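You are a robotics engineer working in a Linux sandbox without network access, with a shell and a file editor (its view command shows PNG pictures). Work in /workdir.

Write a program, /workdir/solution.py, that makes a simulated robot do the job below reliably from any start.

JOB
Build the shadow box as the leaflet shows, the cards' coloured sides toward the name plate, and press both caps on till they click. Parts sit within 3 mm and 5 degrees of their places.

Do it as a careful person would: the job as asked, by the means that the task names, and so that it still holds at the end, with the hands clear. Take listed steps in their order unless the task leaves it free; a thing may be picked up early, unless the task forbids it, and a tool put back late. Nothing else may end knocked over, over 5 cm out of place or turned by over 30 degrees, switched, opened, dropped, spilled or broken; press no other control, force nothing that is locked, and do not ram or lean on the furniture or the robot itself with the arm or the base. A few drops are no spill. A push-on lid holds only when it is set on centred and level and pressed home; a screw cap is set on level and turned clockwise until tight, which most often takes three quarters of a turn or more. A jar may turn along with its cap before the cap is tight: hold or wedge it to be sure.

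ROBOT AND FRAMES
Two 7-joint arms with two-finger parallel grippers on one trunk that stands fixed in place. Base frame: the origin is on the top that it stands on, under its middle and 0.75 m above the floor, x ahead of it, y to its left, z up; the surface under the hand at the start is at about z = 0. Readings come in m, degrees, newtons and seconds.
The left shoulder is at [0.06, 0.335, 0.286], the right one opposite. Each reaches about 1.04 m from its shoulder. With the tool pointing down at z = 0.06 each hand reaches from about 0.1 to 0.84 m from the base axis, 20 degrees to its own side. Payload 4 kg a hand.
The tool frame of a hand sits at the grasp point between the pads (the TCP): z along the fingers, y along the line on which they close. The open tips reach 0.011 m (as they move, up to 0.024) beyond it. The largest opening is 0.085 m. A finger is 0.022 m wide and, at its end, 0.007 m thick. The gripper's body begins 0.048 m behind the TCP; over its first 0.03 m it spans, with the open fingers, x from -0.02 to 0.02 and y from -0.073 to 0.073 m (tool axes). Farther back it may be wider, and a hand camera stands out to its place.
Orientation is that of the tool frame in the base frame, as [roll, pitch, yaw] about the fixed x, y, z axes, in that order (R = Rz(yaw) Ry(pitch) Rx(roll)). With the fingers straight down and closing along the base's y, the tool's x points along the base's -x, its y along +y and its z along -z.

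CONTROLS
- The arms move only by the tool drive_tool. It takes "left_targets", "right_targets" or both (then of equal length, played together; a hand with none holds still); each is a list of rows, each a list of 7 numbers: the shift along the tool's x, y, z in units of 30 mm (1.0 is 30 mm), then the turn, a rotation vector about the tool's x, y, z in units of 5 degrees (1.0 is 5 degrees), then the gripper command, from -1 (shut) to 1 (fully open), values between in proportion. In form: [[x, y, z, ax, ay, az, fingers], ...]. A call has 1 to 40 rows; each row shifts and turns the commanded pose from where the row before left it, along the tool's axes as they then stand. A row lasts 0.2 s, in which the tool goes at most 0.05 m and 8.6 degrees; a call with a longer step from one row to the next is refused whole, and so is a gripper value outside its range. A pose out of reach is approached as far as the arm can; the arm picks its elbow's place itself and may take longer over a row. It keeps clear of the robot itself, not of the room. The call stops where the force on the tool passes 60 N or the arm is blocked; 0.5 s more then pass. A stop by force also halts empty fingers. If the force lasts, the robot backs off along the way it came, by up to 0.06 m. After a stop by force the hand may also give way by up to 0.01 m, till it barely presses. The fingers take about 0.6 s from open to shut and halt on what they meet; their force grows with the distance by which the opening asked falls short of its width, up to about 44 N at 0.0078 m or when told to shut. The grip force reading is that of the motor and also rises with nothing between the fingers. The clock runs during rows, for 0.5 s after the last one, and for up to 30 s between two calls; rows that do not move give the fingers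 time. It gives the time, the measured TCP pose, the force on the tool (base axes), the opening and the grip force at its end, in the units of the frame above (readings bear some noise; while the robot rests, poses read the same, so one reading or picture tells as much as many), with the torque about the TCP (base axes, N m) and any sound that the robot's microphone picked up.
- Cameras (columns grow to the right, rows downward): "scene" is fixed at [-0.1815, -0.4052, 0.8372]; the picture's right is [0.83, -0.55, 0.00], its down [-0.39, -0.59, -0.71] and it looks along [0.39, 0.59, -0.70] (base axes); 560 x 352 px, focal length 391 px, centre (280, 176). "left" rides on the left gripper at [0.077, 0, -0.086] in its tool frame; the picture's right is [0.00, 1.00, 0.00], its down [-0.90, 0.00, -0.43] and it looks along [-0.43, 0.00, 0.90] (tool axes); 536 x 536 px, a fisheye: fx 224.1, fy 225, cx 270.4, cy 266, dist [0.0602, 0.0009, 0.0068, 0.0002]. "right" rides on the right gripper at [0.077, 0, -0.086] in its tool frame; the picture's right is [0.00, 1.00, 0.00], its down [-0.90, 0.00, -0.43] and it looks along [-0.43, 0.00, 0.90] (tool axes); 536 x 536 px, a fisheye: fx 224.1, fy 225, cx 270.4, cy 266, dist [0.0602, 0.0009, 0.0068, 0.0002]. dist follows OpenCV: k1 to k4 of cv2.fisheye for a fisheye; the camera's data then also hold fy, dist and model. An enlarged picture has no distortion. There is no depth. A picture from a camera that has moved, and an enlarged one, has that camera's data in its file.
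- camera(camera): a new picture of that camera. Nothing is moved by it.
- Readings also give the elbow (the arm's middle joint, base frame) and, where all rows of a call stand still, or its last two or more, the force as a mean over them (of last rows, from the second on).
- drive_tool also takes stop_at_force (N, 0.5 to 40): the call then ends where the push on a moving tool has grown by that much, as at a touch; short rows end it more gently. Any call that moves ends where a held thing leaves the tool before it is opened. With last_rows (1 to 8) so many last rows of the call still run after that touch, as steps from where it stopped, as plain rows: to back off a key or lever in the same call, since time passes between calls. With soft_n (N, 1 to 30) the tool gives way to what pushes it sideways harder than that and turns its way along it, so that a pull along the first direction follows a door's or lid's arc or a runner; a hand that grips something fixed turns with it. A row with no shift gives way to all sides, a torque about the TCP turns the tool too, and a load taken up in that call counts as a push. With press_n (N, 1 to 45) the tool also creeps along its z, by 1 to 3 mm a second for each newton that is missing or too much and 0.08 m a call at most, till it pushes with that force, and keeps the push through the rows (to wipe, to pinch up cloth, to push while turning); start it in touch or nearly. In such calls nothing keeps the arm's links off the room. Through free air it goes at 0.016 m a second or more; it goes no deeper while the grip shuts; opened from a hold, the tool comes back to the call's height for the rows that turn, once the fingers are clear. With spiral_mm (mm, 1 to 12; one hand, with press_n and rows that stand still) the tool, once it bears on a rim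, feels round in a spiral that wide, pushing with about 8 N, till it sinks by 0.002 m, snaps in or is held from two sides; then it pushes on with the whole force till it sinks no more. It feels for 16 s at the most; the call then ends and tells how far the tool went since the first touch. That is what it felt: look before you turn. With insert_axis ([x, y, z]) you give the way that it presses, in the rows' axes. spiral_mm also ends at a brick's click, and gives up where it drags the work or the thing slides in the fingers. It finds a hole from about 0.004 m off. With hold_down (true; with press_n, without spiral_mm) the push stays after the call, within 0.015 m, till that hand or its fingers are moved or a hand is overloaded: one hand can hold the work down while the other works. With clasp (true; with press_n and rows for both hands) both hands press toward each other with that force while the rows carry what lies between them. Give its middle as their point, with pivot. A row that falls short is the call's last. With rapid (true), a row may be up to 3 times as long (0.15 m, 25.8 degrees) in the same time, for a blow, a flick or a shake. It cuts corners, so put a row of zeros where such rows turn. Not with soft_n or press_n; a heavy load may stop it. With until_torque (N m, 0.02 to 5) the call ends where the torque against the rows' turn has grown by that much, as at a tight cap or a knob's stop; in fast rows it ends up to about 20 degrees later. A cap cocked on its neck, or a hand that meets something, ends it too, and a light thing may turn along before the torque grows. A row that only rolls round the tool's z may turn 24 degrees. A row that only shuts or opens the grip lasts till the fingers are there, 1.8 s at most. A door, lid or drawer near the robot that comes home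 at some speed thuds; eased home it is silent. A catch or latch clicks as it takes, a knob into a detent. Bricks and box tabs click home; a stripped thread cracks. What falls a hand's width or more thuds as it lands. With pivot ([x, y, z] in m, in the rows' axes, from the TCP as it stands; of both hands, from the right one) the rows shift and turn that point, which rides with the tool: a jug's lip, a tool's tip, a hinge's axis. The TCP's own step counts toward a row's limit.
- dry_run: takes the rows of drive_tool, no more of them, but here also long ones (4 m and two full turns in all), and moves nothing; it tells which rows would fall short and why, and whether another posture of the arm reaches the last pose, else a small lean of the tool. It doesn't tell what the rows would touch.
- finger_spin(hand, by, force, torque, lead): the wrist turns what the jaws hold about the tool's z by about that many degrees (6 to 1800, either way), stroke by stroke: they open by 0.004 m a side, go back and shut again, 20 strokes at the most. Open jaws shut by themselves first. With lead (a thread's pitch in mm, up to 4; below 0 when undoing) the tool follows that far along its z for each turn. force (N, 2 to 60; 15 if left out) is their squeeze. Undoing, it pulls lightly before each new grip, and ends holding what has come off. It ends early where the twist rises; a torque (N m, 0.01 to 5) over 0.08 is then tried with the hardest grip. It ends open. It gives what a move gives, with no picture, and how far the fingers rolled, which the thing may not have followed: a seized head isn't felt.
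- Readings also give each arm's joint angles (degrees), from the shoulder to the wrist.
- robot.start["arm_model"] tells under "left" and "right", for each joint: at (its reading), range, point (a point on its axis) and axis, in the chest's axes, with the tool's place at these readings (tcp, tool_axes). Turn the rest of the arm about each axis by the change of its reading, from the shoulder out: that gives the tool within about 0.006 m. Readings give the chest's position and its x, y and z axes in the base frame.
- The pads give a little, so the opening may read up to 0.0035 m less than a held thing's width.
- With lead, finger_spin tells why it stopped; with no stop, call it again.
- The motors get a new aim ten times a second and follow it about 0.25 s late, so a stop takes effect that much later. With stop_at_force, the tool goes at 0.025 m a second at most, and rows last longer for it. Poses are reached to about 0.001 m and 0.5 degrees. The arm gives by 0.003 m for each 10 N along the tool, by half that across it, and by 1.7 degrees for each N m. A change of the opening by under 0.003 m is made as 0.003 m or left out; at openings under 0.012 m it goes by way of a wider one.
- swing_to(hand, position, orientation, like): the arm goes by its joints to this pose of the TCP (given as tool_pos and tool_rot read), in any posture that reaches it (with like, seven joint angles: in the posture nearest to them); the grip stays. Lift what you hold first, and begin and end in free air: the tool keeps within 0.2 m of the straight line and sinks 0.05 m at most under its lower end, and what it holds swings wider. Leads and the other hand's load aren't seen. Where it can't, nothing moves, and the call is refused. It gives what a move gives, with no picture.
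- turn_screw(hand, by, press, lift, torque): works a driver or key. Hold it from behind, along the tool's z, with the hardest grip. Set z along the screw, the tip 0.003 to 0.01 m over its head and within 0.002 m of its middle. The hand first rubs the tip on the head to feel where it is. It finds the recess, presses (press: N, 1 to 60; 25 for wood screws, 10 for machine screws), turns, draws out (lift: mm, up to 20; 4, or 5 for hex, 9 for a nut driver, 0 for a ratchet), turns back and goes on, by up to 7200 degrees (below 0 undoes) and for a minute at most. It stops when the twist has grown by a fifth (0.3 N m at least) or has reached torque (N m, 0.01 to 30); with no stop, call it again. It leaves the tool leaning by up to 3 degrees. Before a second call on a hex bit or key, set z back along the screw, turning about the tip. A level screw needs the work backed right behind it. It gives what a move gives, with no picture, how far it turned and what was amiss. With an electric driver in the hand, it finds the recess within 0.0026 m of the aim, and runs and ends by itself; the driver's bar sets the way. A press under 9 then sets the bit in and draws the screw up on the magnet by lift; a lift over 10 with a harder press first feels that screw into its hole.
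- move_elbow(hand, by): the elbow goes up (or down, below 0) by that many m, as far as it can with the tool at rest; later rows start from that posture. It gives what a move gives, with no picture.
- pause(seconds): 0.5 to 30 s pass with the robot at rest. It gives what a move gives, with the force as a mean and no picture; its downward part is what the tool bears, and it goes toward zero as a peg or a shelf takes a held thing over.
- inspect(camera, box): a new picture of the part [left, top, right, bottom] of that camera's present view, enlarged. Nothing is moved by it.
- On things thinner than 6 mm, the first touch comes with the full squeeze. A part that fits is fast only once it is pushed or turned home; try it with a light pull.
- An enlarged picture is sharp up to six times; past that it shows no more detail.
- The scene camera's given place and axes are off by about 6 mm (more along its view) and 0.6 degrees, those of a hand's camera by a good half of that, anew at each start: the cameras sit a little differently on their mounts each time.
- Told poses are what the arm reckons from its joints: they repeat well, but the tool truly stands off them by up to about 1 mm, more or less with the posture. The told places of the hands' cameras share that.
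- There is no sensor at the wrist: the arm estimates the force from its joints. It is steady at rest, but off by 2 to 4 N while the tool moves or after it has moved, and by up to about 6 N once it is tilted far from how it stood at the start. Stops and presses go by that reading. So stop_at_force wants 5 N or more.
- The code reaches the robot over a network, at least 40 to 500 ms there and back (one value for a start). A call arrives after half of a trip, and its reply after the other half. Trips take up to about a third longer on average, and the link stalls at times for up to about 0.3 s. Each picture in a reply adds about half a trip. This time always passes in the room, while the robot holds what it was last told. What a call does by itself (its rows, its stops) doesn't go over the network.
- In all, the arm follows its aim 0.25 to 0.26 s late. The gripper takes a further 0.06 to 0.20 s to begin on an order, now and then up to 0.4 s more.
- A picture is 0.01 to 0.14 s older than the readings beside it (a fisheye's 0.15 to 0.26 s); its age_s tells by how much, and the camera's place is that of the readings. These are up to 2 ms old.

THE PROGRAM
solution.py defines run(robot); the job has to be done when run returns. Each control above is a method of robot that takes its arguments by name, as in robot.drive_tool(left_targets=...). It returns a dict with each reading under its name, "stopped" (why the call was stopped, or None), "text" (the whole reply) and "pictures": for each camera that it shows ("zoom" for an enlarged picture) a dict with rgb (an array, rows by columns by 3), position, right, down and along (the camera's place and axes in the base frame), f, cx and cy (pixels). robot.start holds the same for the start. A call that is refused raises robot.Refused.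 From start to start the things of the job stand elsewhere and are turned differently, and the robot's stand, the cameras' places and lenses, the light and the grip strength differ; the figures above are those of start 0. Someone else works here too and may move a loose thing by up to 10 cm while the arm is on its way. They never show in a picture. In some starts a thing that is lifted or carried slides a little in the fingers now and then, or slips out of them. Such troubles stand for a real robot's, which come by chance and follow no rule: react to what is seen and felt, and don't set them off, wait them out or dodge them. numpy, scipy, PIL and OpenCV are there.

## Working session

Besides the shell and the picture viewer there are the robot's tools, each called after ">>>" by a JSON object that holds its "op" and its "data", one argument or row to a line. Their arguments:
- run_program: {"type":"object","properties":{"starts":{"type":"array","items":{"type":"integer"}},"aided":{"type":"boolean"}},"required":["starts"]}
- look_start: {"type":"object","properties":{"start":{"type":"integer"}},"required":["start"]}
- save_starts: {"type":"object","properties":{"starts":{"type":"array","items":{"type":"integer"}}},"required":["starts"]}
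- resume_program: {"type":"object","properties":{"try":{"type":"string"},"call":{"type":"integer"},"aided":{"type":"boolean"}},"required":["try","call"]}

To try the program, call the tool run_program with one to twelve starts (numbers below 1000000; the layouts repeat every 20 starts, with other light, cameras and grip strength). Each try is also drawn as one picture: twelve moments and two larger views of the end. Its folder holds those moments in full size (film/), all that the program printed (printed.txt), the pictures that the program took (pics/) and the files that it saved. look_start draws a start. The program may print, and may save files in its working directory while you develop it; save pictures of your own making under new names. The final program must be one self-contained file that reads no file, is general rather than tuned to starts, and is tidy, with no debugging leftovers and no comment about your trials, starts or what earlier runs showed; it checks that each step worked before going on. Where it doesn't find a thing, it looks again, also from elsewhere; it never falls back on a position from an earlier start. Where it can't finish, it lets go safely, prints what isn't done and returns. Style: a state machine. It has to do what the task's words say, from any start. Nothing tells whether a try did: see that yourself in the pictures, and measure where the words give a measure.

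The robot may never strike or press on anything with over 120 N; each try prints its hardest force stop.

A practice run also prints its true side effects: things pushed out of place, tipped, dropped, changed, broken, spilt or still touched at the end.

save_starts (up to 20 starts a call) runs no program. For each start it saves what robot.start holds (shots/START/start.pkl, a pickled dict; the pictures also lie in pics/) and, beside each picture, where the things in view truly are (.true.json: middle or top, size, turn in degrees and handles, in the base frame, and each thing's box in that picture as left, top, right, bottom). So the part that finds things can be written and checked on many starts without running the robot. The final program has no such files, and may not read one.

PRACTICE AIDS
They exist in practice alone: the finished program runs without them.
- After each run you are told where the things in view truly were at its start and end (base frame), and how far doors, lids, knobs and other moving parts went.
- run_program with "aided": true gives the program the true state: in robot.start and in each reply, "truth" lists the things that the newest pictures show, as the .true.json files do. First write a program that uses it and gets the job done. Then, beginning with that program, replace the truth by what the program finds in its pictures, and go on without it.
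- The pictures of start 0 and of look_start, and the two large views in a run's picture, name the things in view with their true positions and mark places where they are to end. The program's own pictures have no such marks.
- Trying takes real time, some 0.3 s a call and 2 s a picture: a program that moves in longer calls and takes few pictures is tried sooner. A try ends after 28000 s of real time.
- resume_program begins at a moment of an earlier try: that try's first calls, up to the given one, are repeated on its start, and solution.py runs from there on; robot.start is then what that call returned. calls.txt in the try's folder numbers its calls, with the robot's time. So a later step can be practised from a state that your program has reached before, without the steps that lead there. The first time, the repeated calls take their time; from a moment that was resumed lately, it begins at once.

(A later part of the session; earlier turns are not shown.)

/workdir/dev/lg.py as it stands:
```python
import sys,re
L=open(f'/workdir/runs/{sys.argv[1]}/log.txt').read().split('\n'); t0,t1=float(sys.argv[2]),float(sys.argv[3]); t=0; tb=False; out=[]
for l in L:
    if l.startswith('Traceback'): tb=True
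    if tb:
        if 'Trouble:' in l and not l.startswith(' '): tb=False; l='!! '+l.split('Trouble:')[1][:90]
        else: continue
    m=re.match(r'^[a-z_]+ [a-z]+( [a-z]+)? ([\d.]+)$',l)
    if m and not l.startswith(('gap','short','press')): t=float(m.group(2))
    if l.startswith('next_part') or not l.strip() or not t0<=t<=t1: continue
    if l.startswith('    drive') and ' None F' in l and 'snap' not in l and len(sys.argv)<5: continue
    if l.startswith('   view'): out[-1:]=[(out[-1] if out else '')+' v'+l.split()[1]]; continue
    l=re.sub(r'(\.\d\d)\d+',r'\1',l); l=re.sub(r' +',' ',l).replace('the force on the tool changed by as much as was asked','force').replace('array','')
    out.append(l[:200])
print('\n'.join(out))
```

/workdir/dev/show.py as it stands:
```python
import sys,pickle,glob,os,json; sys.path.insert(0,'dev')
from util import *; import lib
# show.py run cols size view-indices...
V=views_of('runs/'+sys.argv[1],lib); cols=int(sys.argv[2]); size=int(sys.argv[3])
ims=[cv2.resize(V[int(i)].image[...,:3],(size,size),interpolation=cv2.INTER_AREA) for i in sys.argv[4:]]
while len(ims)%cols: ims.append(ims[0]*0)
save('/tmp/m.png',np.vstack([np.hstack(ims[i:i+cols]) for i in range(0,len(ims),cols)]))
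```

>>> {"op": "run_program", "data": {
  "starts": [49,50,60,61,62,63,67,70,71,73,78,79]
}}

```text
start 49: the program ran to its end; ended at 301 s after 227 calls; force stops 0; side effects: none; picture: runs/021_start49/film.png
truly, at the start (base frame, m): shadow box frame middle [0.213, 0.045, 0.071], turned 4.0 degrees; blue sky card middle [0.385, 0.287, 0.063], turned -96.0 degrees; pink ridge card middle [0.242, 0.302, 0.063], turned -96.0 degrees; orange ridge card middle [0.314, 0.294, 0.063], turned -96.0 degrees; red ridge card middle [0.171, 0.309, 0.063], turned -96.0 degrees; purple ridge card middle [0.35, 0.291, 0.063], turned -96.0 degrees; teal ridge card middle [0.206, 0.306, 0.063], turned -96.0 degrees; gold window card middle [0.278, 0.298, 0.063], turned -96.0 degrees; frosted roof middle [0.335, -0.313, 0.027], turned 15.0 degrees; gold pin cap middle [0.278, -0.153, 0.018], turned 167.0 degrees; gold pin cap middle [0.267, -0.205, 0.018], turned -67.0 degrees; shadow box leaflet middle [0.537, 0.039, 0.133], turned -88.0 degrees; card stand middle [0.278, 0.298, 0.015], turned -96.0 degrees; teal t-shirt middle [0.275, 0.581, 0.032], its own corners (two of the hem, then the upper outer ends) [[0.354, 0.585, 0.001], [0.282, 0.577, 0.001], [0.226, 0.679, 0.001], [0.33, 0.504, 0.001]], the middle of its top edge [0.191, 0.604, 0.005], 20% lying open
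truly, at the end (base frame, m): shadow box frame middle [0.213, 0.045, 0.071], turned 4.0 degrees; blue sky card middle [0.209, 0.113, 0.071], turned 4.0 degrees; pink ridge card middle [0.244, 0.324, 0.063], turned -96.0 degrees; orange ridge card middle [0.314, 0.294, 0.063], turned -96.0 degrees; red ridge card middle [0.17, 0.309, 0.063], turned -96.0 degrees; purple ridge card middle [0.35, 0.291, 0.063], turned -96.0 degrees; teal ridge card middle [0.206, 0.306, 0.063], turned -96.0 degrees; gold window card middle [0.278, 0.298, 0.063], turned -96.0 degrees; frosted roof middle [0.335, -0.313, 0.027], turned 15.0 degrees; gold pin cap middle [0.278, -0.153, 0.018], turned 167.0 degrees; gold pin cap middle [0.267, -0.205, 0.018], turned -67.0 degrees; card stand middle [0.278, 0.298, 0.015], turned -96.0 degrees; teal t-shirt middle [0.275, 0.581, 0.032], its own corners (two of the hem, then the upper outer ends) [[0.354, 0.585, 0.001], [0.282, 0.577, 0.001], [0.226, 0.679, 0.001], [0.33, 0.504, 0.001]], the middle of its top edge [0.191, 0.604, 0.005], 20% lying open
pink card: it catches on the mouth of its slot
pink card: it catches on the mouth of its slot
pink card: it catches on the mouth of its slot
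pink card: it catches on the mouth of its slot
pink card: it catches on the mouth of its slot
pink card: it catches on the mouth of its slot
pink card: it catches on the mouth of its slot
pink card: it catches on the mouth of its slot
Not fitted: pink card, orange card, red card, purple card, teal card, gold card, roof, first cap, second cap

start 50: the program ran to its end; ended at 788 s after 451 calls; force stops 0; side effects: none; picture: runs/021_start50/film.png
truly, at the start (base frame, m): shadow box frame middle [0.253, 0.025, 0.071], turned 85.0 degrees; blue sky card middle [0.381, 0.253, 0.063], turned -101.0 degrees; pink ridge card middle [0.24, 0.28, 0.063], turned -101.0 degrees; orange ridge card middle [0.31, 0.267, 0.063], turned -101.0 degrees; red ridge card middle [0.169, 0.294, 0.063], turned -101.0 degrees; purple ridge card middle [0.346, 0.26, 0.063], turned -101.0 degrees; teal ridge card middle [0.204, 0.287, 0.063], turned -101.0 degrees; gold window card middle [0.275, 0.274, 0.063], turned -101.0 degrees; frosted roof middle [0.313, -0.259, 0.028], turned -105.0 degrees; gold pin cap middle [0.212, -0.202, 0.018], turned -105.0 degrees; gold pin cap middle [0.197, -0.26, 0.018], turned -105.0 degrees; shadow box leaflet middle [0.55, 0.048, 0.133], turned -90.0 degrees; card stand middle [0.275, 0.274, 0.015], turned -101.0 degrees; roof board middle [0.289, -0.253, 0.008], turned -105.0 degrees; teal t-shirt middle [0.275, 0.581, 0.032], its own corners (two of the hem, then the upper outer ends) [[0.354, 0.585, 0.001], [0.282, 0.577, 0.001], [0.226, 0.679, 0.001], [0.33, 0.504, 0.001]], the middle of its top edge [0.191, 0.604, 0.005], 20% lying open
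truly, at the end (base frame, m): shadow box frame middle [0.253, 0.026, 0.071], turned 85.0 degrees; blue sky card middle [0.185, 0.031, 0.071], turned 85.0 degrees; pink ridge card middle [0.204, 0.03, 0.071], turned 85.0 degrees; orange ridge card middle [0.224, 0.028, 0.071], turned 85.0 degrees; red ridge card middle [0.242, 0.026, 0.071], turned 85.0 degrees; purple ridge card middle [0.261, 0.024, 0.071], turned 85.0 degrees; teal ridge card middle [0.279, 0.024, 0.071], turned 85.0 degrees; gold window card middle [0.299, 0.021, 0.071], turned 85.0 degrees; frosted roof middle [0.242, 0.027, 0.139], turned -95.0 degrees; gold pin cap middle [0.25, 0.116, 0.143], turned -95.0 degrees; card stand middle [0.276, 0.274, 0.015], turned -101.0 degrees; shadow box leaflet middle [0.55, 0.048, 0.133], turned -90.0 degrees
gold card: the left hand was stopped: stopped in row 1 (left hand): the held thing left the tool; the commanded pose is now the measured one
The shadow box is built, and both caps have clicked.

start 60: the program ran to its end; ended at 737 s after 453 calls; force stops 0; side effects: none; picture: runs/021_start60/film.png
truly, at the start (base frame, m): shadow box frame middle [0.217, 0.127, 0.071], turned 79.0 degrees; blue sky card middle [0.383, 0.44, 0.063], turned -84.0 degrees; pink ridge card middle [0.24, 0.424, 0.063], turned -84.0 degrees; orange ridge card middle [0.311, 0.432, 0.063], turned -84.0 degrees; red ridge card middle [0.168, 0.416, 0.063], turned -84.0 degrees; purple ridge card middle [0.347, 0.436, 0.063], turned -84.0 degrees; teal ridge card middle [0.204, 0.42, 0.063], turned -84.0 degrees; gold window card middle [0.275, 0.428, 0.063], turned -84.0 degrees; frosted roof middle [0.329, -0.142, 0.028], turned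 -85.0 degrees; gold pin cap middle [0.235, -0.22, 0.018], turned -64.0 degrees; gold pin cap middle [0.22, -0.181, 0.018], turned -85.0 degrees; teal t-shirt middle [0.275, 0.681, 0.032], its own corners (two of the hem, then the upper outer ends) [[0.354, 0.685, 0.001], [0.282, 0.677, 0.001], [0.226, 0.779, 0.001], [0.33, 0.604, 0.001]], the middle of its top edge [0.191, 0.704, 0.005], 20% lying open; shadow box leaflet middle [0.542, 0.144, 0.133], turned -89.0 degrees; roof board middle [0.304, -0.144, 0.008], turned -85.0 degrees; card stand middle [0.275, 0.428, 0.015], turned -84.0 degrees
truly, at the end (base frame, m): shadow box frame middle [0.216, 0.127, 0.071], turned 79.0 degrees; blue sky card middle [0.15, 0.14, 0.071], turned 79.0 degrees; pink ridge card middle [0.168, 0.136, 0.071], turned 79.0 degrees; orange ridge card middle [0.187, 0.133, 0.071], turned 79.0 degrees; red ridge card middle [0.206, 0.129, 0.071], turned 79.0 degrees; purple ridge card middle [0.224, 0.126, 0.071], turned 79.0 degrees; teal ridge card middle [0.243, 0.121, 0.071], turned 79.0 degrees; gold window card middle [0.261, 0.118, 0.071], turned 79.0 degrees; frosted roof middle [0.205, 0.13, 0.139], turned -101.0 degrees; gold pin cap middle [0.223, 0.217, 0.143], turned -79.0 degrees; gold pin cap middle [0.188, 0.041, 0.143], turned -101.0 degrees; card stand middle [0.275, 0.428, 0.015], turned -84.0 degrees; shadow box leaflet middle [0.542, 0.144, 0.133], turned -89.0 degrees
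orange card: it catches on the mouth of its slot
purple card: it catches on the mouth of its slot
The shadow box is built, and both caps have clicked.

start 61: the program ran to its end; ended at 724 s after 438 calls; force stops 0; side effects: none; picture: runs/021_start61/film.png
truly, at the start (base frame, m): shadow box frame middle [0.216, -0.051, 0.071], turned -68.0 degrees; blue sky card middle [0.438, 0.208, 0.063], turned -86.0 degrees; pink ridge card middle [0.295, 0.198, 0.063], turned -86.0 degrees; orange ridge card middle [0.367, 0.203, 0.063], turned -86.0 degrees; red ridge card middle [0.223, 0.193, 0.063], turned -86.0 degrees; purple ridge card middle [0.403, 0.205, 0.063], turned -86.0 degrees; teal ridge card middle [0.259, 0.196, 0.063], turned -86.0 degrees; gold window card middle [0.331, 0.201, 0.063], turned -86.0 degrees; frosted roof middle [0.364, -0.404, 0.025], turned 91.0 degrees; gold pin cap middle [0.36, -0.219, 0.018], turned 12.0 degrees; gold pin cap middle [0.408, -0.236, 0.018], turned 146.0 degrees; card stand middle [0.331, 0.201, 0.015], turned -86.0 degrees; shadow box leaflet middle [0.583, -0.115, 0.133], turned -91.0 degrees; roof board middle [0.323, -0.322, 0.008], turned -86.0 degrees; teal t-shirt middle [0.325, 0.481, 0.032], its own corners (two of the hem, then the upper outer ends) [[0.404, 0.485, 0.001], [0.332, 0.477, 0.001], [0.276, 0.579, 0.001], [0.38, 0.404, 0.001]], the middle of its top edge [0.241, 0.504, 0.005], 20% lying open
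truly, at the end (base frame, m): shadow box frame middle [0.217, -0.052, 0.071], turned -68.0 degrees; blue sky card middle [0.28, -0.026, 0.071], turned -68.0 degrees; pink ridge card middle [0.263, -0.034, 0.071], turned -68.0 degrees; orange ridge card middle [0.245, -0.04, 0.071], turned -68.0 degrees; red ridge card middle [0.227, -0.048, 0.071], turned -68.0 degrees; purple ridge card middle [0.209, -0.055, 0.071], turned -68.0 degrees; teal ridge card middle [0.191, -0.062, 0.071], turned -68.0 degrees; gold window card middle [0.174, -0.069, 0.071], turned -68.0 degrees; frosted roof middle [0.227, -0.047, 0.139], turned 112.0 degrees; gold pin cap middle [0.26, -0.131, 0.143], turned 31.0 degrees; gold pin cap middle [0.193, 0.036, 0.143], turned 165.0 degrees; teal t-shirt middle [0.325, 0.481, 0.032], its own corners (two of the hem, then the upper outer ends) [[0.404, 0.485, 0.001], [0.332, 0.477, 0.001], [0.276, 0.579, 0.001], [0.38, 0.404, 0.001]], the middle of its top edge [0.241, 0.504, 0.005], 20% lying open; roof board middle [0.323, -0.322, 0.008], turned -86.0 degrees; shadow box leaflet middle [0.583, -0.115, 0.133], turned -91.0 degrees
pink card: it catches on the mouth of its slot
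pink card: it catches on the mouth of its slot
The shadow box is built, and both caps have clicked.

start 62: the program ran to its end; ended at 709 s after 427 calls; force stops 0; side effects: none; picture: runs/021_start62/film.png
truly, at the start (base frame, m): shadow box frame middle [0.217, 0.053, 0.071], turned -104.0 degrees; blue sky card middle [0.381, 0.331, 0.063], turned -80.0 degrees; pink ridge card middle [0.239, 0.306, 0.063], turned -80.0 degrees; orange ridge card middle [0.31, 0.318, 0.063], turned -80.0 degrees; red ridge card middle [0.168, 0.294, 0.063], turned -80.0 degrees; purple ridge card middle [0.346, 0.325, 0.063], turned -80.0 degrees; teal ridge card middle [0.204, 0.3, 0.063], turned -80.0 degrees; gold window card middle [0.275, 0.312, 0.063], turned -80.0 degrees; frosted roof middle [0.311, -0.267, 0.028], turned 69.0 degrees; gold pin cap middle [0.221, -0.117, 0.018], turned -156.0 degrees; gold pin cap middle [0.202, -0.159, 0.018], turned -165.0 degrees; shadow box leaflet middle [0.548, 0.082, 0.133], turned -90.0 degrees; roof board middle [0.27, -0.223, 0.008], turned -107.0 degrees; teal t-shirt middle [0.275, 0.581, 0.032], its own corners (two of the hem, then the upper outer ends) [[0.354, 0.585, 0.001], [0.282, 0.577, 0.001], [0.226, 0.679, 0.001], [0.33, 0.504, 0.001]], the middle of its top edge [0.191, 0.604, 0.005], 20% lying open; card stand middle [0.275, 0.312, 0.015], turned -80.0 degrees
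truly, at the end (base frame, m): shadow box frame middle [0.217, 0.053, 0.071], turned -104.0 degrees; blue sky card middle [0.284, 0.036, 0.071], turned -104.0 degrees; pink ridge card middle [0.264, 0.04, 0.071], turned -104.0 degrees; orange ridge card middle [0.247, 0.045, 0.071], turned -104.0 degrees; red ridge card middle [0.228, 0.05, 0.071], turned -104.0 degrees; purple ridge card middle [0.21, 0.054, 0.071], turned -104.0 degrees; teal ridge card middle [0.191, 0.059, 0.071], turned -104.0 degrees; gold window card middle [0.173, 0.064, 0.071], turned -104.0 degrees; frosted roof middle [0.228, 0.049, 0.139], turned 76.0 degrees; gold pin cap middle [0.206, -0.037, 0.143], turned -153.0 degrees; roof board middle [0.27, -0.223, 0.008], turned -107.0 degrees; shadow box leaflet middle [0.548, 0.082, 0.133], turned -90.0 degrees
The shadow box is built, and both caps have clicked.

start 63: the program ran to its end; ended at 865 s after 596 calls; force stops 0; side effects: none; picture: runs/021_start63/film.png
truly, at the start (base frame, m): shadow box frame middle [0.237, 0.045, 0.071], turned -57.0 degrees; blue sky card middle [0.385, 0.318, 0.063], turned -83.0 degrees; pink ridge card middle [0.243, 0.3, 0.063], turned -83.0 degrees; orange ridge card middle [0.314, 0.309, 0.063], turned -83.0 degrees; red ridge card middle [0.171, 0.291, 0.063], turned -83.0 degrees; purple ridge card middle [0.35, 0.314, 0.063], turned -83.0 degrees; teal ridge card middle [0.207, 0.295, 0.063], turned -83.0 degrees; gold window card middle [0.278, 0.304, 0.063], turned -83.0 degrees; frosted roof middle [0.323, -0.273, 0.028], turned 103.0 degrees; gold pin cap middle [0.185, -0.28, 0.018], turned -177.0 degrees; gold pin cap middle [0.183, -0.326, 0.018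], turned -135.0 degrees; shadow box leaflet middle [0.531, 0.106, 0.133], turned -89.0 degrees; card stand middle [0.278, 0.304, 0.015], turned -83.0 degrees; roof board middle [0.264, -0.266, 0.008], turned -90.0 degrees; teal t-shirt middle [0.275, 0.581, 0.032], its own corners (two of the hem, then the upper outer ends) [[0.354, 0.585, 0.001], [0.282, 0.577, 0.001], [0.226, 0.679, 0.001], [0.33, 0.504, 0.001]], the middle of its top edge [0.191, 0.604, 0.005], 20% lying open
truly, at the end (base frame, m): shadow box frame middle [0.238, 0.045, 0.071], turned -57.0 degrees; blue sky card middle [0.295, 0.082, 0.071], turned -57.0 degrees; pink ridge card middle [0.279, 0.072, 0.071], turned -57.0 degrees; orange ridge card middle [0.263, 0.061, 0.071], turned -57.0 degrees; red ridge card middle [0.247, 0.05, 0.071], turned -56.0 degrees; purple ridge card middle [0.231, 0.04, 0.071], turned -56.0 degrees; teal ridge card middle [0.215, 0.03, 0.071], turned -57.0 degrees; gold window card middle [0.2, 0.019, 0.071], turned -56.0 degrees; frosted roof middle [0.247, 0.052, 0.139], turned 124.0 degrees; gold pin cap middle [0.198, 0.126, 0.143], turned 157.0 degrees; gold pin cap middle [0.296, -0.024, 0.143], turned -161.0 degrees; shadow box leaflet middle [0.531, 0.106, 0.133], turned -89.0 degrees; roof board middle [0.264, -0.266, 0.008], turned -90.0 degrees
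pink card: the right hand was stopped: stopped in row 4 (right hand): the held thing left the tool; the commanded pose is now the measured one
The shadow box is built, and both caps have clicked.

start 67: the program ran to its end; ended at 626 s after 422 calls; force stops 0; side effects: none; picture: runs/021_start67/film.png
truly, at the start (base frame, m): shadow box frame middle [0.276, 0.057, 0.071], turned 168.0 degrees; blue sky card middle [0.477, 0.402, 0.063], turned -73.0 degrees; pink ridge card middle [0.34, 0.359, 0.063], turned -73.0 degrees; orange ridge card middle [0.409, 0.38, 0.063], turned -73.0 degrees; red ridge card middle [0.271, 0.338, 0.063], turned -73.0 degrees; purple ridge card middle [0.443, 0.391, 0.063], turned -73.0 degrees; teal ridge card middle [0.305, 0.348, 0.063], turned -73.0 degrees; gold window card middle [0.374, 0.37, 0.063], turned -73.0 degrees; frosted roof middle [0.393, -0.165, 0.028], turned -90.0 degrees; gold pin cap middle [0.276, -0.265, 0.018], turned 110.0 degrees; gold pin cap middle [0.294, -0.128, 0.018], turned 10.0 degrees; card stand middle [0.374, 0.37, 0.015], turned -73.0 degrees; shadow box leaflet middle [0.639, 0.151, 0.133], turned -91.0 degrees; roof board middle [0.368, -0.165, 0.008], turned -90.0 degrees; teal t-shirt middle [0.375, 0.631, 0.032], its own corners (two of the hem, then the upper outer ends) [[0.454, 0.635, 0.001], [0.382, 0.627, 0.001], [0.325, 0.729, 0.001], [0.429, 0.554, 0.001]], the middle of its top edge [0.291, 0.654, 0.005], 20% lying open
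truly, at the end (base frame, m): shadow box frame middle [0.276, 0.056, 0.071], turned 168.0 degrees; blue sky card middle [0.262, -0.01, 0.071], turned 168.0 degrees; pink ridge card middle [0.266, 0.008, 0.071], turned 168.0 degrees; orange ridge card middle [0.27, 0.027, 0.071], turned 168.0 degrees; red ridge card middle [0.275, 0.045, 0.071], turned 168.0 degrees; purple ridge card middle [0.278, 0.065, 0.071], turned 168.0 degrees; teal ridge card middle [0.282, 0.082, 0.071], turned 168.0 degrees; gold window card middle [0.287, 0.101, 0.071], turned 168.0 degrees; frosted roof middle [0.275, 0.046, 0.139], turned -12.0 degrees; gold pin cap middle [0.187, 0.065, 0.143], turned 128.0 degrees; gold pin cap middle [0.361, 0.026, 0.144], turned 28.0 degrees; roof board middle [0.368, -0.165, 0.008], turned -90.0 degrees
The shadow box is built, and both caps have clicked.

start 70: the program ran to its end; ended at 632 s after 399 calls; force stops 0; side effects: none; picture: runs/021_start70/film.png
truly, at the start (base frame, m): shadow box frame middle [0.253, 0.025, 0.071], turned 85.0 degrees; blue sky card middle [0.381, 0.253, 0.063], turned -101.0 degrees; pink ridge card middle [0.24, 0.28, 0.063], turned -101.0 degrees; orange ridge card middle [0.31, 0.267, 0.063], turned -101.0 degrees; red ridge card middle [0.169, 0.294, 0.063], turned -101.0 degrees; purple ridge card middle [0.346, 0.26, 0.063], turned -101.0 degrees; teal ridge card middle [0.204, 0.287, 0.063], turned -101.0 degrees; gold window card middle [0.275, 0.274, 0.063], turned -101.0 degrees; frosted roof middle [0.313, -0.259, 0.028], turned -105.0 degrees; gold pin cap middle [0.212, -0.202, 0.018], turned -105.0 degrees; gold pin cap middle [0.197, -0.26, 0.018], turned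 -105.0 degrees; shadow box leaflet middle [0.55, 0.048, 0.133], turned -90.0 degrees; card stand middle [0.275, 0.274, 0.015], turned -101.0 degrees; roof board middle [0.289, -0.253, 0.008], turned -105.0 degrees
truly, at the end (base frame, m): shadow box frame middle [0.253, 0.026, 0.071], turned 85.0 degrees; blue sky card middle [0.186, 0.031, 0.071], turned 85.0 degrees; pink ridge card middle [0.204, 0.031, 0.071], turned 85.0 degrees; orange ridge card middle [0.223, 0.029, 0.071], turned 85.0 degrees; red ridge card middle [0.134, 0.301, 0.063], turned -101.0 degrees; purple ridge card middle [0.31, 0.267, 0.063], turned -101.0 degrees; teal ridge card middle [0.169, 0.294, 0.063], turned -101.0 degrees; gold window card middle [0.24, 0.281, 0.063], turned -101.0 degrees; frosted roof middle [0.313, -0.259, 0.028], turned -105.0 degrees; gold pin cap middle [0.212, -0.202, 0.018], turned -105.0 degrees; gold pin cap middle [0.197, -0.26, 0.018], turned -105.0 degrees; card stand middle [0.239, 0.281, 0.015], turned -101.0 degrees; shadow box leaflet middle [0.55, 0.048, 0.133], turned -90.0 degrees
blue card: the left hand was stopped: stopped in row 4 (left hand): the held thing left the tool; the commanded pose is now the measured one
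blue card: the fingers missed it
blue card: the left hand was stopped: stopped in row 3 (left hand): the held thing left the tool; the commanded pose is now the measured one
red card: no hand can carry it to its place
red card: no hand can carry it to its place
red card: no hand can carry it to its place
red card: no hand can carry it to its place
red card: no hand can carry it to its place
red card: no hand can carry it to its place
red card: no hand can carry it to its place
red card: no hand can carry it to its place
Not fitted: red card, purple card, teal card, gold card, roof, first cap, second cap

start 71: the program ran to its end; ended at 627 s after 436 calls; force stops 0; side effects: none; picture: runs/021_start71/film.png
truly, at the start (base frame, m): shadow box frame middle [0.242, 0.058, 0.071], turned -162.0 degrees; blue sky card middle [0.384, 0.3, 0.063], turned -98.0 degrees; pink ridge card middle [0.242, 0.319, 0.063], turned -98.0 degrees; orange ridge card middle [0.313, 0.309, 0.063], turned -98.0 degrees; red ridge card middle [0.17, 0.328, 0.063], turned -98.0 degrees; purple ridge card middle [0.349, 0.304, 0.063], turned -98.0 degrees; teal ridge card middle [0.206, 0.323, 0.063], turned -98.0 degrees; gold window card middle [0.277, 0.314, 0.063], turned -98.0 degrees; frosted roof middle [0.305, -0.208, 0.028], turned -86.0 degrees; gold pin cap middle [0.197, -0.137, 0.018], turned -74.0 degrees; gold pin cap middle [0.213, -0.306, 0.018], turned 166.0 degrees; shadow box leaflet middle [0.542, 0.04, 0.133], turned -88.0 degrees; card stand middle [0.277, 0.314, 0.015], turned -98.0 degrees; roof board middle [0.28, -0.21, 0.008], turned -86.0 degrees; teal t-shirt middle [0.275, 0.581, 0.032], its own corners (two of the hem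, then the upper outer ends) [[0.354, 0.585, 0.001], [0.282, 0.577, 0.001], [0.226, 0.679, 0.001], [0.33, 0.504, 0.001]], the middle of its top edge [0.191, 0.604, 0.005], 20% lying open
truly, at the end (base frame, m): shadow box frame middle [0.244, 0.056, 0.071], turned -163.0 degrees; blue sky card middle [0.263, -0.009, 0.071], turned -163.0 degrees; pink ridge card middle [0.258, 0.009, 0.071], turned -163.0 degrees; orange ridge card middle [0.252, 0.028, 0.071], turned -163.0 degrees; red ridge card middle [0.246, 0.045, 0.071], turned -163.0 degrees; purple ridge card middle [0.24, 0.064, 0.071], turned -163.0 degrees; teal ridge card middle [0.236, 0.082, 0.071], turned -163.0 degrees; gold window card middle [0.231, 0.1, 0.071], turned -163.0 degrees; frosted roof middle [0.246, 0.045, 0.139], turned -163.0 degrees; gold pin cap middle [0.333, 0.071, 0.144], turned -91.0 degrees; gold pin cap middle [0.161, 0.02, 0.143], turned 88.0 degrees; roof board middle [0.28, -0.21, 0.008], turned -86.0 degrees
teal card: it catches on the mouth of its slot
The shadow box is built, and both caps have clicked.

start 73: the program ran to its end; ended at 713 s after 429 calls; force stops 0; side effects: none; picture: runs/021_start73/film.png
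truly, at the start (base frame, m): shadow box frame middle [0.315, 0.002, 0.071], turned 11.0 degrees; blue sky card middle [0.432, 0.254, 0.063], turned -97.0 degrees; pink ridge card middle [0.289, 0.272, 0.063], turned -97.0 degrees; orange ridge card middle [0.361, 0.263, 0.063], turned -97.0 degrees; red ridge card middle [0.218, 0.281, 0.063], turned -97.0 degrees; purple ridge card middle [0.396, 0.258, 0.063], turned -97.0 degrees; teal ridge card middle [0.254, 0.277, 0.063], turned -97.0 degrees; gold window card middle [0.325, 0.268, 0.063], turned -97.0 degrees; frosted roof middle [0.328, -0.271, 0.028], turned -109.0 degrees; gold pin cap middle [0.253, -0.179, 0.018], turned 164.0 degrees; gold pin cap middle [0.228, -0.21, 0.018], turned -124.0 degrees; shadow box leaflet middle [0.581, 0.03, 0.133], turned -90.0 degrees; roof board middle [0.304, -0.263, 0.008], turned -109.0 degrees; card stand middle [0.325, 0.268, 0.015], turned -97.0 degrees; teal t-shirt middle [0.325, 0.531, 0.032], its own corners (two of the hem, then the upper outer ends) [[0.404, 0.535, 0.001], [0.332, 0.527, 0.001], [0.276, 0.629, 0.001], [0.38, 0.454, 0.001]], the middle of its top edge [0.241, 0.554, 0.005], 20% lying open
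truly, at the end (base frame, m): shadow box frame middle [0.315, 0.002, 0.071], turned 11.0 degrees; blue sky card middle [0.303, 0.069, 0.071], turned 11.0 degrees; pink ridge card middle [0.306, 0.051, 0.071], turned 11.0 degrees; orange ridge card middle [0.31, 0.031, 0.071], turned 11.0 degrees; red ridge card middle [0.314, 0.013, 0.071], turned 11.0 degrees; purple ridge card middle [0.317, -0.005, 0.071], turned 11.0 degrees; teal ridge card middle [0.321, -0.024, 0.071], turned 11.0 degrees; gold window card middle [0.324, -0.043, 0.071], turned 11.0 degrees; frosted roof middle [0.313, 0.013, 0.139], turned -169.0 degrees; gold pin cap middle [0.226, -0.004, 0.143], turned 165.0 degrees; gold pin cap middle [0.401, 0.03, 0.143], turned -124.0 degrees; shadow box leaflet middle [0.581, 0.03, 0.133], turned -90.0 degrees; card stand middle [0.325, 0.267, 0.015], turned -97.0 degrees
The shadow box is built, and both caps have clicked.

start 78: the program ran to its end; ended at 678 s after 427 calls; force stops 0; side effects: none; picture: runs/021_start78/film.png
truly, at the start (base frame, m): shadow box frame middle [0.178, 0.145, 0.071], turned -108.0 degrees; blue sky card middle [0.385, 0.434, 0.063], turned -82.0 degrees; pink ridge card middle [0.243, 0.415, 0.063], turned -82.0 degrees; orange ridge card middle [0.314, 0.424, 0.063], turned -82.0 degrees; red ridge card middle [0.171, 0.405, 0.063], turned -82.0 degrees; purple ridge card middle [0.35, 0.429, 0.063], turned -82.0 degrees; teal ridge card middle [0.207, 0.41, 0.063], turned -82.0 degrees; gold window card middle [0.278, 0.419, 0.063], turned -82.0 degrees; frosted roof middle [0.296, -0.13, 0.028], turned -88.0 degrees; gold pin cap middle [0.18, -0.091, 0.018], turned -51.0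 degrees; gold pin cap middle [0.189, -0.138, 0.018], turned 172.0 degrees; shadow box leaflet middle [0.537, 0.135, 0.133], turned -92.0 degrees; roof board middle [0.271, -0.131, 0.008], turned -88.0 degrees; teal t-shirt middle [0.275, 0.681, 0.032], its own corners (two of the hem, then the upper outer ends) [[0.354, 0.685, 0.001], [0.282, 0.677, 0.001], [0.226, 0.779, 0.001], [0.33, 0.604, 0.001]], the middle of its top edge [0.191, 0.704, 0.005], 20% lying open; card stand middle [0.278, 0.419, 0.015], turned -82.0 degrees
truly, at the end (base frame, m): shadow box frame middle [0.178, 0.145, 0.071], turned -108.0 degrees; blue sky card middle [0.243, 0.124, 0.071], turned -107.0 degrees; pink ridge card middle [0.225, 0.13, 0.071], turned -108.0 degrees; orange ridge card middle [0.206, 0.135, 0.071], turned -108.0 degrees; red ridge card middle [0.189, 0.141, 0.071], turned -108.0 degrees; purple ridge card middle [0.17, 0.146, 0.071], turned -108.0 degrees; teal ridge card middle [0.152, 0.152, 0.071], turned -107.0 degrees; gold window card middle [0.134, 0.158, 0.071], turned -108.0 degrees; frosted roof middle [0.189, 0.141, 0.139], turned -108.0 degrees; gold pin cap middle [0.162, 0.056, 0.143], turned -71.0 degrees; gold pin cap middle [0.216, 0.227, 0.143], turned 151.0 degrees; card stand middle [0.279, 0.42, 0.015], turned -82.0 degrees; shadow box leaflet middle [0.537, 0.135, 0.133], turned -92.0 degrees
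The shadow box is built, and both caps have clicked.

start 79: the program ran to its end; ended at 596 s after 425 calls; force stops 0; side effects: none; picture: runs/021_start79/film.png
truly, at the start (base frame, m): shadow box frame middle [0.208, 0.141, 0.071], turned 158.0 degrees; blue sky card middle [0.377, 0.452, 0.063], turned -75.0 degrees; pink ridge card middle [0.238, 0.415, 0.063], turned -75.0 degrees; orange ridge card middle [0.308, 0.434, 0.063], turned -75.0 degrees; red ridge card middle [0.169, 0.396, 0.063], turned -75.0 degrees; purple ridge card middle [0.343, 0.443, 0.063], turned -75.0 degrees; teal ridge card middle [0.203, 0.406, 0.063], turned -75.0 degrees; gold window card middle [0.273, 0.424, 0.063], turned -75.0 degrees; frosted roof middle [0.298, -0.225, 0.025], turned 70.0 degrees; gold pin cap middle [0.325, -0.052, 0.018], turned -43.0 degrees; gold pin cap middle [0.262, -0.083, 0.018], turned -24.0 degrees; shadow box leaflet middle [0.544, 0.183, 0.133], turned -90.0 degrees; teal t-shirt middle [0.275, 0.681, 0.032], its own corners (two of the hem, then the upper outer ends) [[0.354, 0.685, 0.001], [0.282, 0.677, 0.001], [0.226, 0.779, 0.001], [0.33, 0.604, 0.001]], the middle of its top edge [0.191, 0.704, 0.005], 20% lying open; roof board middle [0.274, -0.129, 0.008], turned -99.0 degrees; card stand middle [0.273, 0.424, 0.015], turned -75.0 degrees
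truly, at the end (base frame, m): shadow box frame middle [0.208, 0.139, 0.071], turned 158.0 degrees; blue sky card middle [0.182, 0.077, 0.071], turned 158.0 degrees; pink ridge card middle [0.189, 0.094, 0.071], turned 158.0 degrees; orange ridge card middle [0.198, 0.112, 0.071], turned 158.0 degrees; red ridge card middle [0.205, 0.13, 0.071], turned 158.0 degrees; purple ridge card middle [0.211, 0.147, 0.071], turned 158.0 degrees; teal ridge card middle [0.219, 0.164, 0.071], turned 158.0 degrees; gold window card middle [0.226, 0.182, 0.071], turned 158.0 degrees; frosted roof middle [0.204, 0.128, 0.139], turned -22.0 degrees; gold pin cap middle [0.287, 0.096, 0.144], turned -27.0 degrees; gold pin cap middle [0.121, 0.163, 0.143], turned 53.0 degrees; teal t-shirt middle [0.275, 0.681, 0.032], its own corners (two of the hem, then the upper outer ends) [[0.354, 0.685, 0.001], [0.282, 0.677, 0.001], [0.226, 0.779, 0.001], [0.33, 0.604, 0.001]], the middle of its top edge [0.191, 0.704, 0.005], 20% lying open; card stand middle [0.273, 0.424, 0.015], turned -75.0 degrees
The shadow box is built, and both caps have clicked.
```

```bash
cd /workdir; python dev/lg.py 021_start49 80 230 | cut -c1-170| head -60; echo; python dev/lg.py 021_start60 150 420 | grep -B8 -A8 '!!' | cut -c1-170
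```

```text
find_cards blue card 90.6 v10
 search (0.58, ([277.5, 295. ]), 84) (0.56, ([280., 310.]), -96) (0.52, ([315., 300.]), -96) (0.5, ([312.5, 285. ]), 84) (0.5, ([242.5, 302.5]), 84) (0.5, ([275., 275.]),
 search (0.6, ([277.5, 295. ]), 84) v12 v13 v14
edge [ 3.39 71.24 0. 0. 0. -0.2 ] [4.16 2.32 4.17 4.17 4.17 1.65 3.46] v15
edge [ 2.77 -107.12 0. 0. 0. -0.2 ] [0.36 6.08 6.12 6.12 6.12 3.76 6.12] v16
edge [ 3.63 107.17 0. 0. 0. 0.14] [4.07 1.48 1.56 0.22 2.51 2.51 2.05] v17
edge [ 3.51 35.85 0. 0. 0. -0.21] [3.36 0.48 2. 3.63 4.61 3.07 2.91] v18
edge [ 2.54 -72.05 0. 0. 0. 0.04] [5. 3.98 3.64 3.86 1.06 2.69 4.13] v19
edge [ 2.54 -36.25 0. 0. 0. -0.03] [5. 4.34 0.28 3.34 5. 5. 3.16] v20
edge [ 3.64 -0.35 0. 0. 0. -0.38] [4.52 4.21 2.22 3.96 4.68 4.68 1.02]
reach blue card 114.0
 make_plans 6 [('left', ([28., 0., 1., -0., 0., 0.]), 100, 0, 0.04, np.float64(0.00))]
pick blue card 127.7 v21
card read [-0. 0.24 0. 0. 0. -0.02] [0.13 4.78 6.6 6.6 6.6 6.6 3.2 ]
card seen [-0.49 0.24 0.1 0. 0.04 -0.02] [ True True]
gap 0.00
carry blue card 141.3
line_up blue card 145.2 v22
frame [-0.24 -0.06 0. 0. 0. 0.07] 0.94 v23
card held [-0.04 -0.17 0.94 0.07 0.62 0.13] [ True True] 1.0 bottom [-1.16 0.07 0.38]
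insert_card blue card 148.9
short 0.30 v24
card held [ 0.01 -0.1 -0.02 0.01 0.34 0.19] [ True] 0.92 bottom [-0.61 0.1 -0.33]
short -0.29
let_go blue card 160.3
check_seat blue card 164.6 v25
card read [ 0. 0.64 0. 0. 0. -0.24] [0.12 6.16 6.6 6.6 6.6 6.6 2.81]
card seen [-0. 0.64 0.17 0. 0. -0.24] [ True]
reach pink card 165.7
 make_plans 6 [('left', ([-2.65, 0. , -1.62, -0. , 27. , 0. ]), 100, 0, 0.04, np.float64(0.00))]
pick pink card 175.2 v26
card read [-0. -0.01 0. 0. 0. -0.01] [5. 0.45 5. 3.26 5. 5. 5. ]
card seen [ 0.03 -0.01 0.35 0. 0.16 -0.01] [ True True]
gap 0.00
carry pink card 185.5
line_up pink card 189.5 v27
frame [ 0.01 -0.35 0. 0. 0. -0.04] 0.92 v28
card held [-0.15 0.47 8.85 -0.28 1.86 -0.16] [ True True] 0.87 bottom [-3.54 -0.26 6.28]
insert_card pink card 193.2
short -0.75 v29
card held [ -0.05 -0.72 0.64 0.67 -10.49 0. ] [ True] 0.53 bottom [17.36 0.39 16.92]
!! it catches on the mouth of its slot
draw_back pink card 200.1
carry pink card 201.8
line_up pink card 203.2 v30
frame [-0.25 -0.01 0. 0. 0. 0.05] 0.91 v31
card held [ 0. -0.58 -0.23 0.26 0.22 -0.25] [False True] 0.45 bottom [-0.39 -0.47 -0.54]
insert_card pink card 206.8
 drive left {'stop_at_force': 7} stopped in row 4 (left hand): force; the c F [-0.9 0.6 -1.9] gap 0.00 err [ -9.45 0.71 -12.21 0.08 0.27 -0.2 ] 
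short 15.16
!! it catches on the mouth of its slot
draw_back pink card 212.2
carry pink card 213.6
line_up pink card 214.9 v32
frame [ 0.09 -0.14 0. 0. 0. -0. ] 0.86 v33
card held [-0. -0.51 0.85 0.19 -0.79 -0.14] [False True] 0.44 bottom [ 1.4 -0.37 1.95]
insert_card pink card 218.5
 drive left {'stop_at_force': 7} stopped in row 4 (left hand): force; the c F [ 1.3 -0.9 -2.6] gap 0.00 err [ -7.86 0.33 -11.71 -0.26 0. 0.12] 
short 13.76
!! it catches on the mouth of its slot

gap 0.00
carry orange card 264.7
line_up orange card 271.3 v32
frame [-0.07 0.23 0. 0. 0. 0.03] 0.96 v33
card held [-0.01 -0.25 -0.2 0.12 -0.05 -0.32] [ True True] 1.0 bottom [ 0.09 0.26 -0.25]
insert_card orange card 276.3
 drive left {'stop_at_force': 7} stopped in row 4 (left hand): force; the c F [-0.1 1.4 -2.5] gap 0.00 err [ -0.4 1.52 -15.84 -0.18 -0.01 0.04] 
short 14.64
!! it catches on the mouth of its slot
draw_back orange card 282.7
carry orange card 284.3
line_up orange card 285.9 v34
frame [-0.02 0. 0. 0. 0. -0.04] 0.95 v35
card held [ 0.01 -0.24 0.1 0.12 -0.29 -0.31] [ True True] 0.99 bottom [ 0.53 0.26 -0.17]
insert_card orange card 290.6
short -0.21 v36
card held [-0.01 -0.08 -0.02 0.25 -0.25 -0.12] [ True] 0.97 bottom [ 0.45 0.48 -0.24]
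--
gap 0.00
carry purple card 385.1
line_up purple card 390.9 v44
frame [-0.13 0.15 0. 0. 0. -0.06] 0.95 v45
card held [-0.02 0.44 0.32 -0.15 0.52 -0.38] [ True True] 0.96 bottom [-0.95 -0.17 -0.15]
insert_card purple card 395.9
 drive left {'stop_at_force': 7} stopped in row 4 (left hand): force; the c F [-1. 0.4 -2.5] gap 0.00 err [ 0.19 -0.3 -16.09 0.19 0.17 -0.19] 
short 14.98
!! it catches on the mouth of its slot
draw_back purple card 401.1
carry purple card 402.7
line_up purple card 404.2 v46
frame [-0.37 0.01 0. 0. 0. -0.04] 0.95 v47
card held [ 0.01 0.34 -0.34 -0.14 0.57 -0.37] [ True True] 0.95 bottom [-1.02 -0.24 -0.85]
insert_card purple card 409.0
short -0.32 v48
card held [-0.01 -0.15 0.01 0.19 -0.22 0.14] [ True] 0.95 bottom [0.38 0.31 0.21]
```

```bash
cd /workdir && python dev/lg.py 021_start70 60 290 | cut -c1-190| head -90
```

```text
find_cards blue card 105.6 v10
 search (0.57, ([275. , 272.5]), -102) (0.54, ([277.5, 287.5]), 80) (0.52, ([272.5, 257.5]), 80) (0.52, ([310., 265.]), -102) (0.49, ([240., 280.]), 78) (0.49, ([312.5, 280. ]), 80) (0.48, (
 search (0.61, ([275. , 272.5]), -101) v12 v13 v14
edge [ -0.5 -35.91 0. 0. 0. 0. ] [2.92 0.12 2.97 2.62 2.97 2.97 1.96] v15
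edge [ -1.41 -71.51 0. 0. 0. 0. ] [2.81 2.51 2.81 2.81 2.81 0.41 3.22] v16
edge [-1.35 0.48 0. 0. 0. -0.09] [3.36 2.99 3.36 3.58 3.58 3.58 0.86] v17
edge [ -1.15 108.25 0. 0. 0. 0.34] [0.22 4.8 4.87 4.87 4.87 4.87 5.38] v18
edge [-1.15 72.9 0. 0. 0. 0.25] [5. 4.49 4.76 4.87 0.91 4.54 2.49] v19
edge [ -0.33 -106.95 0. 0. 0. -0.16] [3.49 1.36 1.73 0.37 2.5 2.5 2.51] v20
edge [-1.59 37.02 0. 0. 0. -0.17] [5. 3.64 0.05 3.36 5. 4.81 3.11]
reach blue card 141.6
 make_plans 6 [('left', ([-28. , -0. , 1. , -0. , -0. , 180.01]), -174, 0, 0.04, np.float64(0.00))]
pick blue card 150.2 v21
card read [ 0. -0.13 0. 0. 0. -0.02] [0.16 6.81 7.08 7.08 7.08 7.08 3.23]
card seen [-0.13 -0.13 0.11 -0. -0.05 -0.02] [ True True]
gap 0.00
 drive left {} stopped in row 4 (left hand): the held thing left the tool; the commanded pose is now the F [-0.6 -0.7 -2.1] gap 0.0 err [ 0.23 -0.71 14.96 -0.2 0. -0. ] 
!! the left hand was stopped: stopped in row 4 (left hand): the held thing left the tool; th
look_again blue card 163.8
find_cards blue card 167.4 v22 v23 v24
edge [ -0.85 -35.42 0. 0. 0. 0. ] [2.94 0.44 2.94 2.34 2.94 2.94 2.27] v25
edge [ -0.35 -70.8 0. 0. 0. 0. ] [2.81 1.66 2.81 2.81 2.81 1.12 3. ] v26
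edge [ -0.71 -106.2 0. 0. 0. 0. ] [4.1 1.38 1.7 0.11 2.5 2.5 2.62] v27
edge [-1. 36.6 0. 0. 0. 0. ] [6.43 4.87 0.18 3.4 5. 4.64 3.06] v28
edge [-0.85 0.71 0. 0. 0. -0.1 ] [4.15 2.65 2.6 4.14 4.15 4.15 0.25] v29
edge [-4.4 67.14 12.93 -0. -0. -0. ] [0.52 5.04 5.9 5.9 5.9 5.9 5.82]
reach blue card 188.9
 make_plans 6 [('left', ([-28. , -0. , 10. , -0. , -0. , 180.01]), 6, 0, 0.04, np.float64(0.0))]
pick blue card 207.2 v30
card read [ 0. -0.21 0. -0. 0. -0.03] [0.09 6.6 6.6 6.6 6.6 6.6 6.6 ]
card seen [ 0.13 -0.21 -0.33 0. 0.16 -0.03] [ True True]
gap 0.00
!! the fingers missed it
look_again blue card 217.8
find_cards blue card 222.7 v31 v32 v33
edge [-1. 36.84 0. 0. 0. 0. ] [4.59 4.37 4.78 4.78 0.8 4.78 5.4 ] v34
edge [ -1. -35.4 0. 0. 0. -0.4] [2.08 2.78 2.94 2.94 2.94 2.94 0.52] v35
edge [-3.5 72.09 0. 0. 0. 0. ] [0.25 6.21 6.6 6.6 6.6 6.16 6.39] v36
edge [ -1.43 -107.31 0. 0. 0. 0. ] [2.76 2.56 2.56 2.56 2.56 0.19 3.07] v37
edge [ -1.43 -71.71 0. 0. 0. -0.2 ] [2.62 0.14 2.94 2.69 2.94 2.94 2.22] v38
edge [-1.65 0.97 0. 0. 0. -0.1 ] [4.7 3.35 0.22 2.33 3.53 3.53 2.12] v39
edge [ -2.08 -143.64 0. 0. 0. 0.19] [4.05 1.37 1.62 0.05 2.5 2.5 2.65]
reach blue card 246.6
 make_plans 6 [('left', ([-28. , -0. , 1. , -0. , -0. , 180.01]), -174, 0, 0.04, np.float64(0.00))]
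pick blue card 265.6 v40
card read [-0. -0.34 0. 0. 0. -0.06] [0.2 6.49 6.6 6.6 6.6 6.6 3.28]
card seen [-0.42 -0.34 0.08 -0. -0.04 -0.06] [ True True]
gap 0.00
 drive left {} stopped in row 3 (left hand): the held thing left the tool; the commanded pose is now the F [ 0.9 -0.3 -1.5] gap 0.0 err [ 0.31 -0.8 -0.72 -0.1 0.02 0.2 ] 
!! the left hand was stopped: stopped in row 3 (left hand): the held thing left the tool; th
look_again blue card 280.4
find_cards blue card 284.4 v41 v42 v43
edge [-6. 71.61 0. 0. 0. -0.2 ] [0.21 5.58 4.88 5.55 6.01 4.68 4.24] v44
edge [ -0.79 -143.16 0. 0. 0. 0.27] [4.1 1.39 1.64 0.06 2.5 2.5 2.72] v45
edge [ -1.29 -71.91 0. 0. 0. -0.11] [2.78 0.25 2.82 2.22 2.82 2.82 2.03] v46
edge [ -1.29 -107.41 0. 0. 0. 0.18] [2.82 1.9 2.5 2.5 2.5 0.38 3. ] v47
edge [-1.29 0.59 0. 0. 0. -0.1 ] [4.37 3.87 0.09 2.64 4.08 4.08 2.58] v48
edge [-1.29 36.59 0. 0. 0. -0.19] [5. 4.57 2.88 4.24 1.11 4.78 2.1 ] v49
edge [ -1.58 -35.65 0. 0. 0. -0.21] [2.91 2.51 2.15 2.94 2.94 2.94 0.23]
```

```bash
cd /workdir && for r in runs/01[789]* runs/02*; do echo -n "${r#runs/}:$(grep -c 'catches on the mouth' $r/printed.txt) "; done; echo; python dev/lg.py 021_start61 150 420 | grep -B7 -A8 '!!' | cut -c1-170;  python dev/lg.py 021_start71 150 520 | grep -B7 -A8 '!!' | cut -c1-170; python dev/show.py 021_start49 3 536 27 28 29 30 31 33
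```

```text
017_start1:3 017_start11:2 017_start12:5 017_start18:0 017_start19:0 017_start6:0 017_start8:0 017_start9:0 018_start1:0 018_start11:0 018_start12:0 018_start19:1 018_start8:0 018_start9:0 019_start21:0 019_start27:0 019_start28:0 019_start33:0 019_start35:0 019_start36:0 019_start37:1 019_start39:0 020_start40:0 020_start42:0 020_start43:0 020_start44:0 020_start45:0 020_start46:0 020_start49:0 020_start50:0 020_start51:0 020_start52:0 020_start54:0 020_start58:0 021_start49:8 021_start50:0 021_start60:2 021_start61:2 021_start62:0 021_start63:0 021_start67:0 021_start70:0 021_start71:1 021_start73:0 021_start78:0 021_start79:0 
carry pink card 218.2
line_up pink card 220.5 v27
frame [ 0.15 -0.24 0. 0. 0. -0. ] 0.96 v28
card held [-0.01 0.07 0.79 -0.05 -3.07 0.08] [ True True] 1.0 bottom [5.43 0.06 3.7 ]
insert_card pink card 225.8
 drive left {'stop_at_force': 7} stopped in row 3 (left hand): force; the c F [ 0.8 -0.9 0.1] gap 0.00 err [ -0.82 -0.22 -20.42 -0.03 0.02 0. ] 
short 19.77
!! it catches on the mouth of its slot
draw_back pink card 232.4
carry pink card 233.9
line_up pink card 235.6 v29
frame [0.15 0.28 0. 0. 0. 0.07] 0.96 v30
card held [-0. 0.09 0.09 -0.05 0.25 0.04] [ True True] 1.0 bottom [-0.45 0.04 -0.13]
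insert_card pink card 240.8
 drive left {'stop_at_force': 7} stopped in row 4 (left hand): force; the c F [ 0.8 -1.2 0.3] gap 0.00 err [ -1.05 0.59 -19.49 -0.04 -0.32 -0.12] 
short 19.77
!! it catches on the mouth of its slot
draw_back pink card 247.5
carry pink card 248.9
line_up pink card 250.6 v31
frame [-0.07 0.03 0. 0. 0. -0.08] 0.98 v32
card held [-0. 0.07 0.36 -0.06 -1.35 0.06] [ True True] 1.0 bottom [2.41 0.02 1.6 ]
insert_card pink card 255.7
short -0.52 v33
card held [-0. 0.03 0.02 0. -0.21 -0.05] [ True] 0.89 bottom [ 0.37 -0.01 0.21]
carry teal card 353.5
line_up teal card 356.7 v47
frame [-0.4 -0.03 0. 0. 0. 0.09] 0.89 v48
card held [-0.01 -0.22 -0.47 0.22 0.98 -0.05] [ True True] 0.92 bottom [-1.77 0.2 0.15]
insert_card teal card 361.1
 drive left {'stop_at_force': 7} stopped in row 4 (left hand): force; the c F [ 1.1 -0.2 0.9] gap 0.00 err [ -6.97 -0.89 -12.92 -0. 0.19 -0.16] 
short 14.12
!! it catches on the mouth of its slot
draw_back teal card 366.9
carry teal card 368.4
line_up teal card 369.8 v49
frame [ 0.1 0.08 0. 0. 0. -0.1 ] 0.88 v50
card held [-0.03 -0.28 -1.39 0.42 3.49 -0.16] [ True True] 0.90 bottom [-6.23 0.57 0.98]
insert_card teal card 373.9
short -0.50 v51
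card held [-0. 0.07 -0.04 -0. -0.29 0.01] [ True] 0.80 bottom [ 0.52 0.06 -0.22]
```

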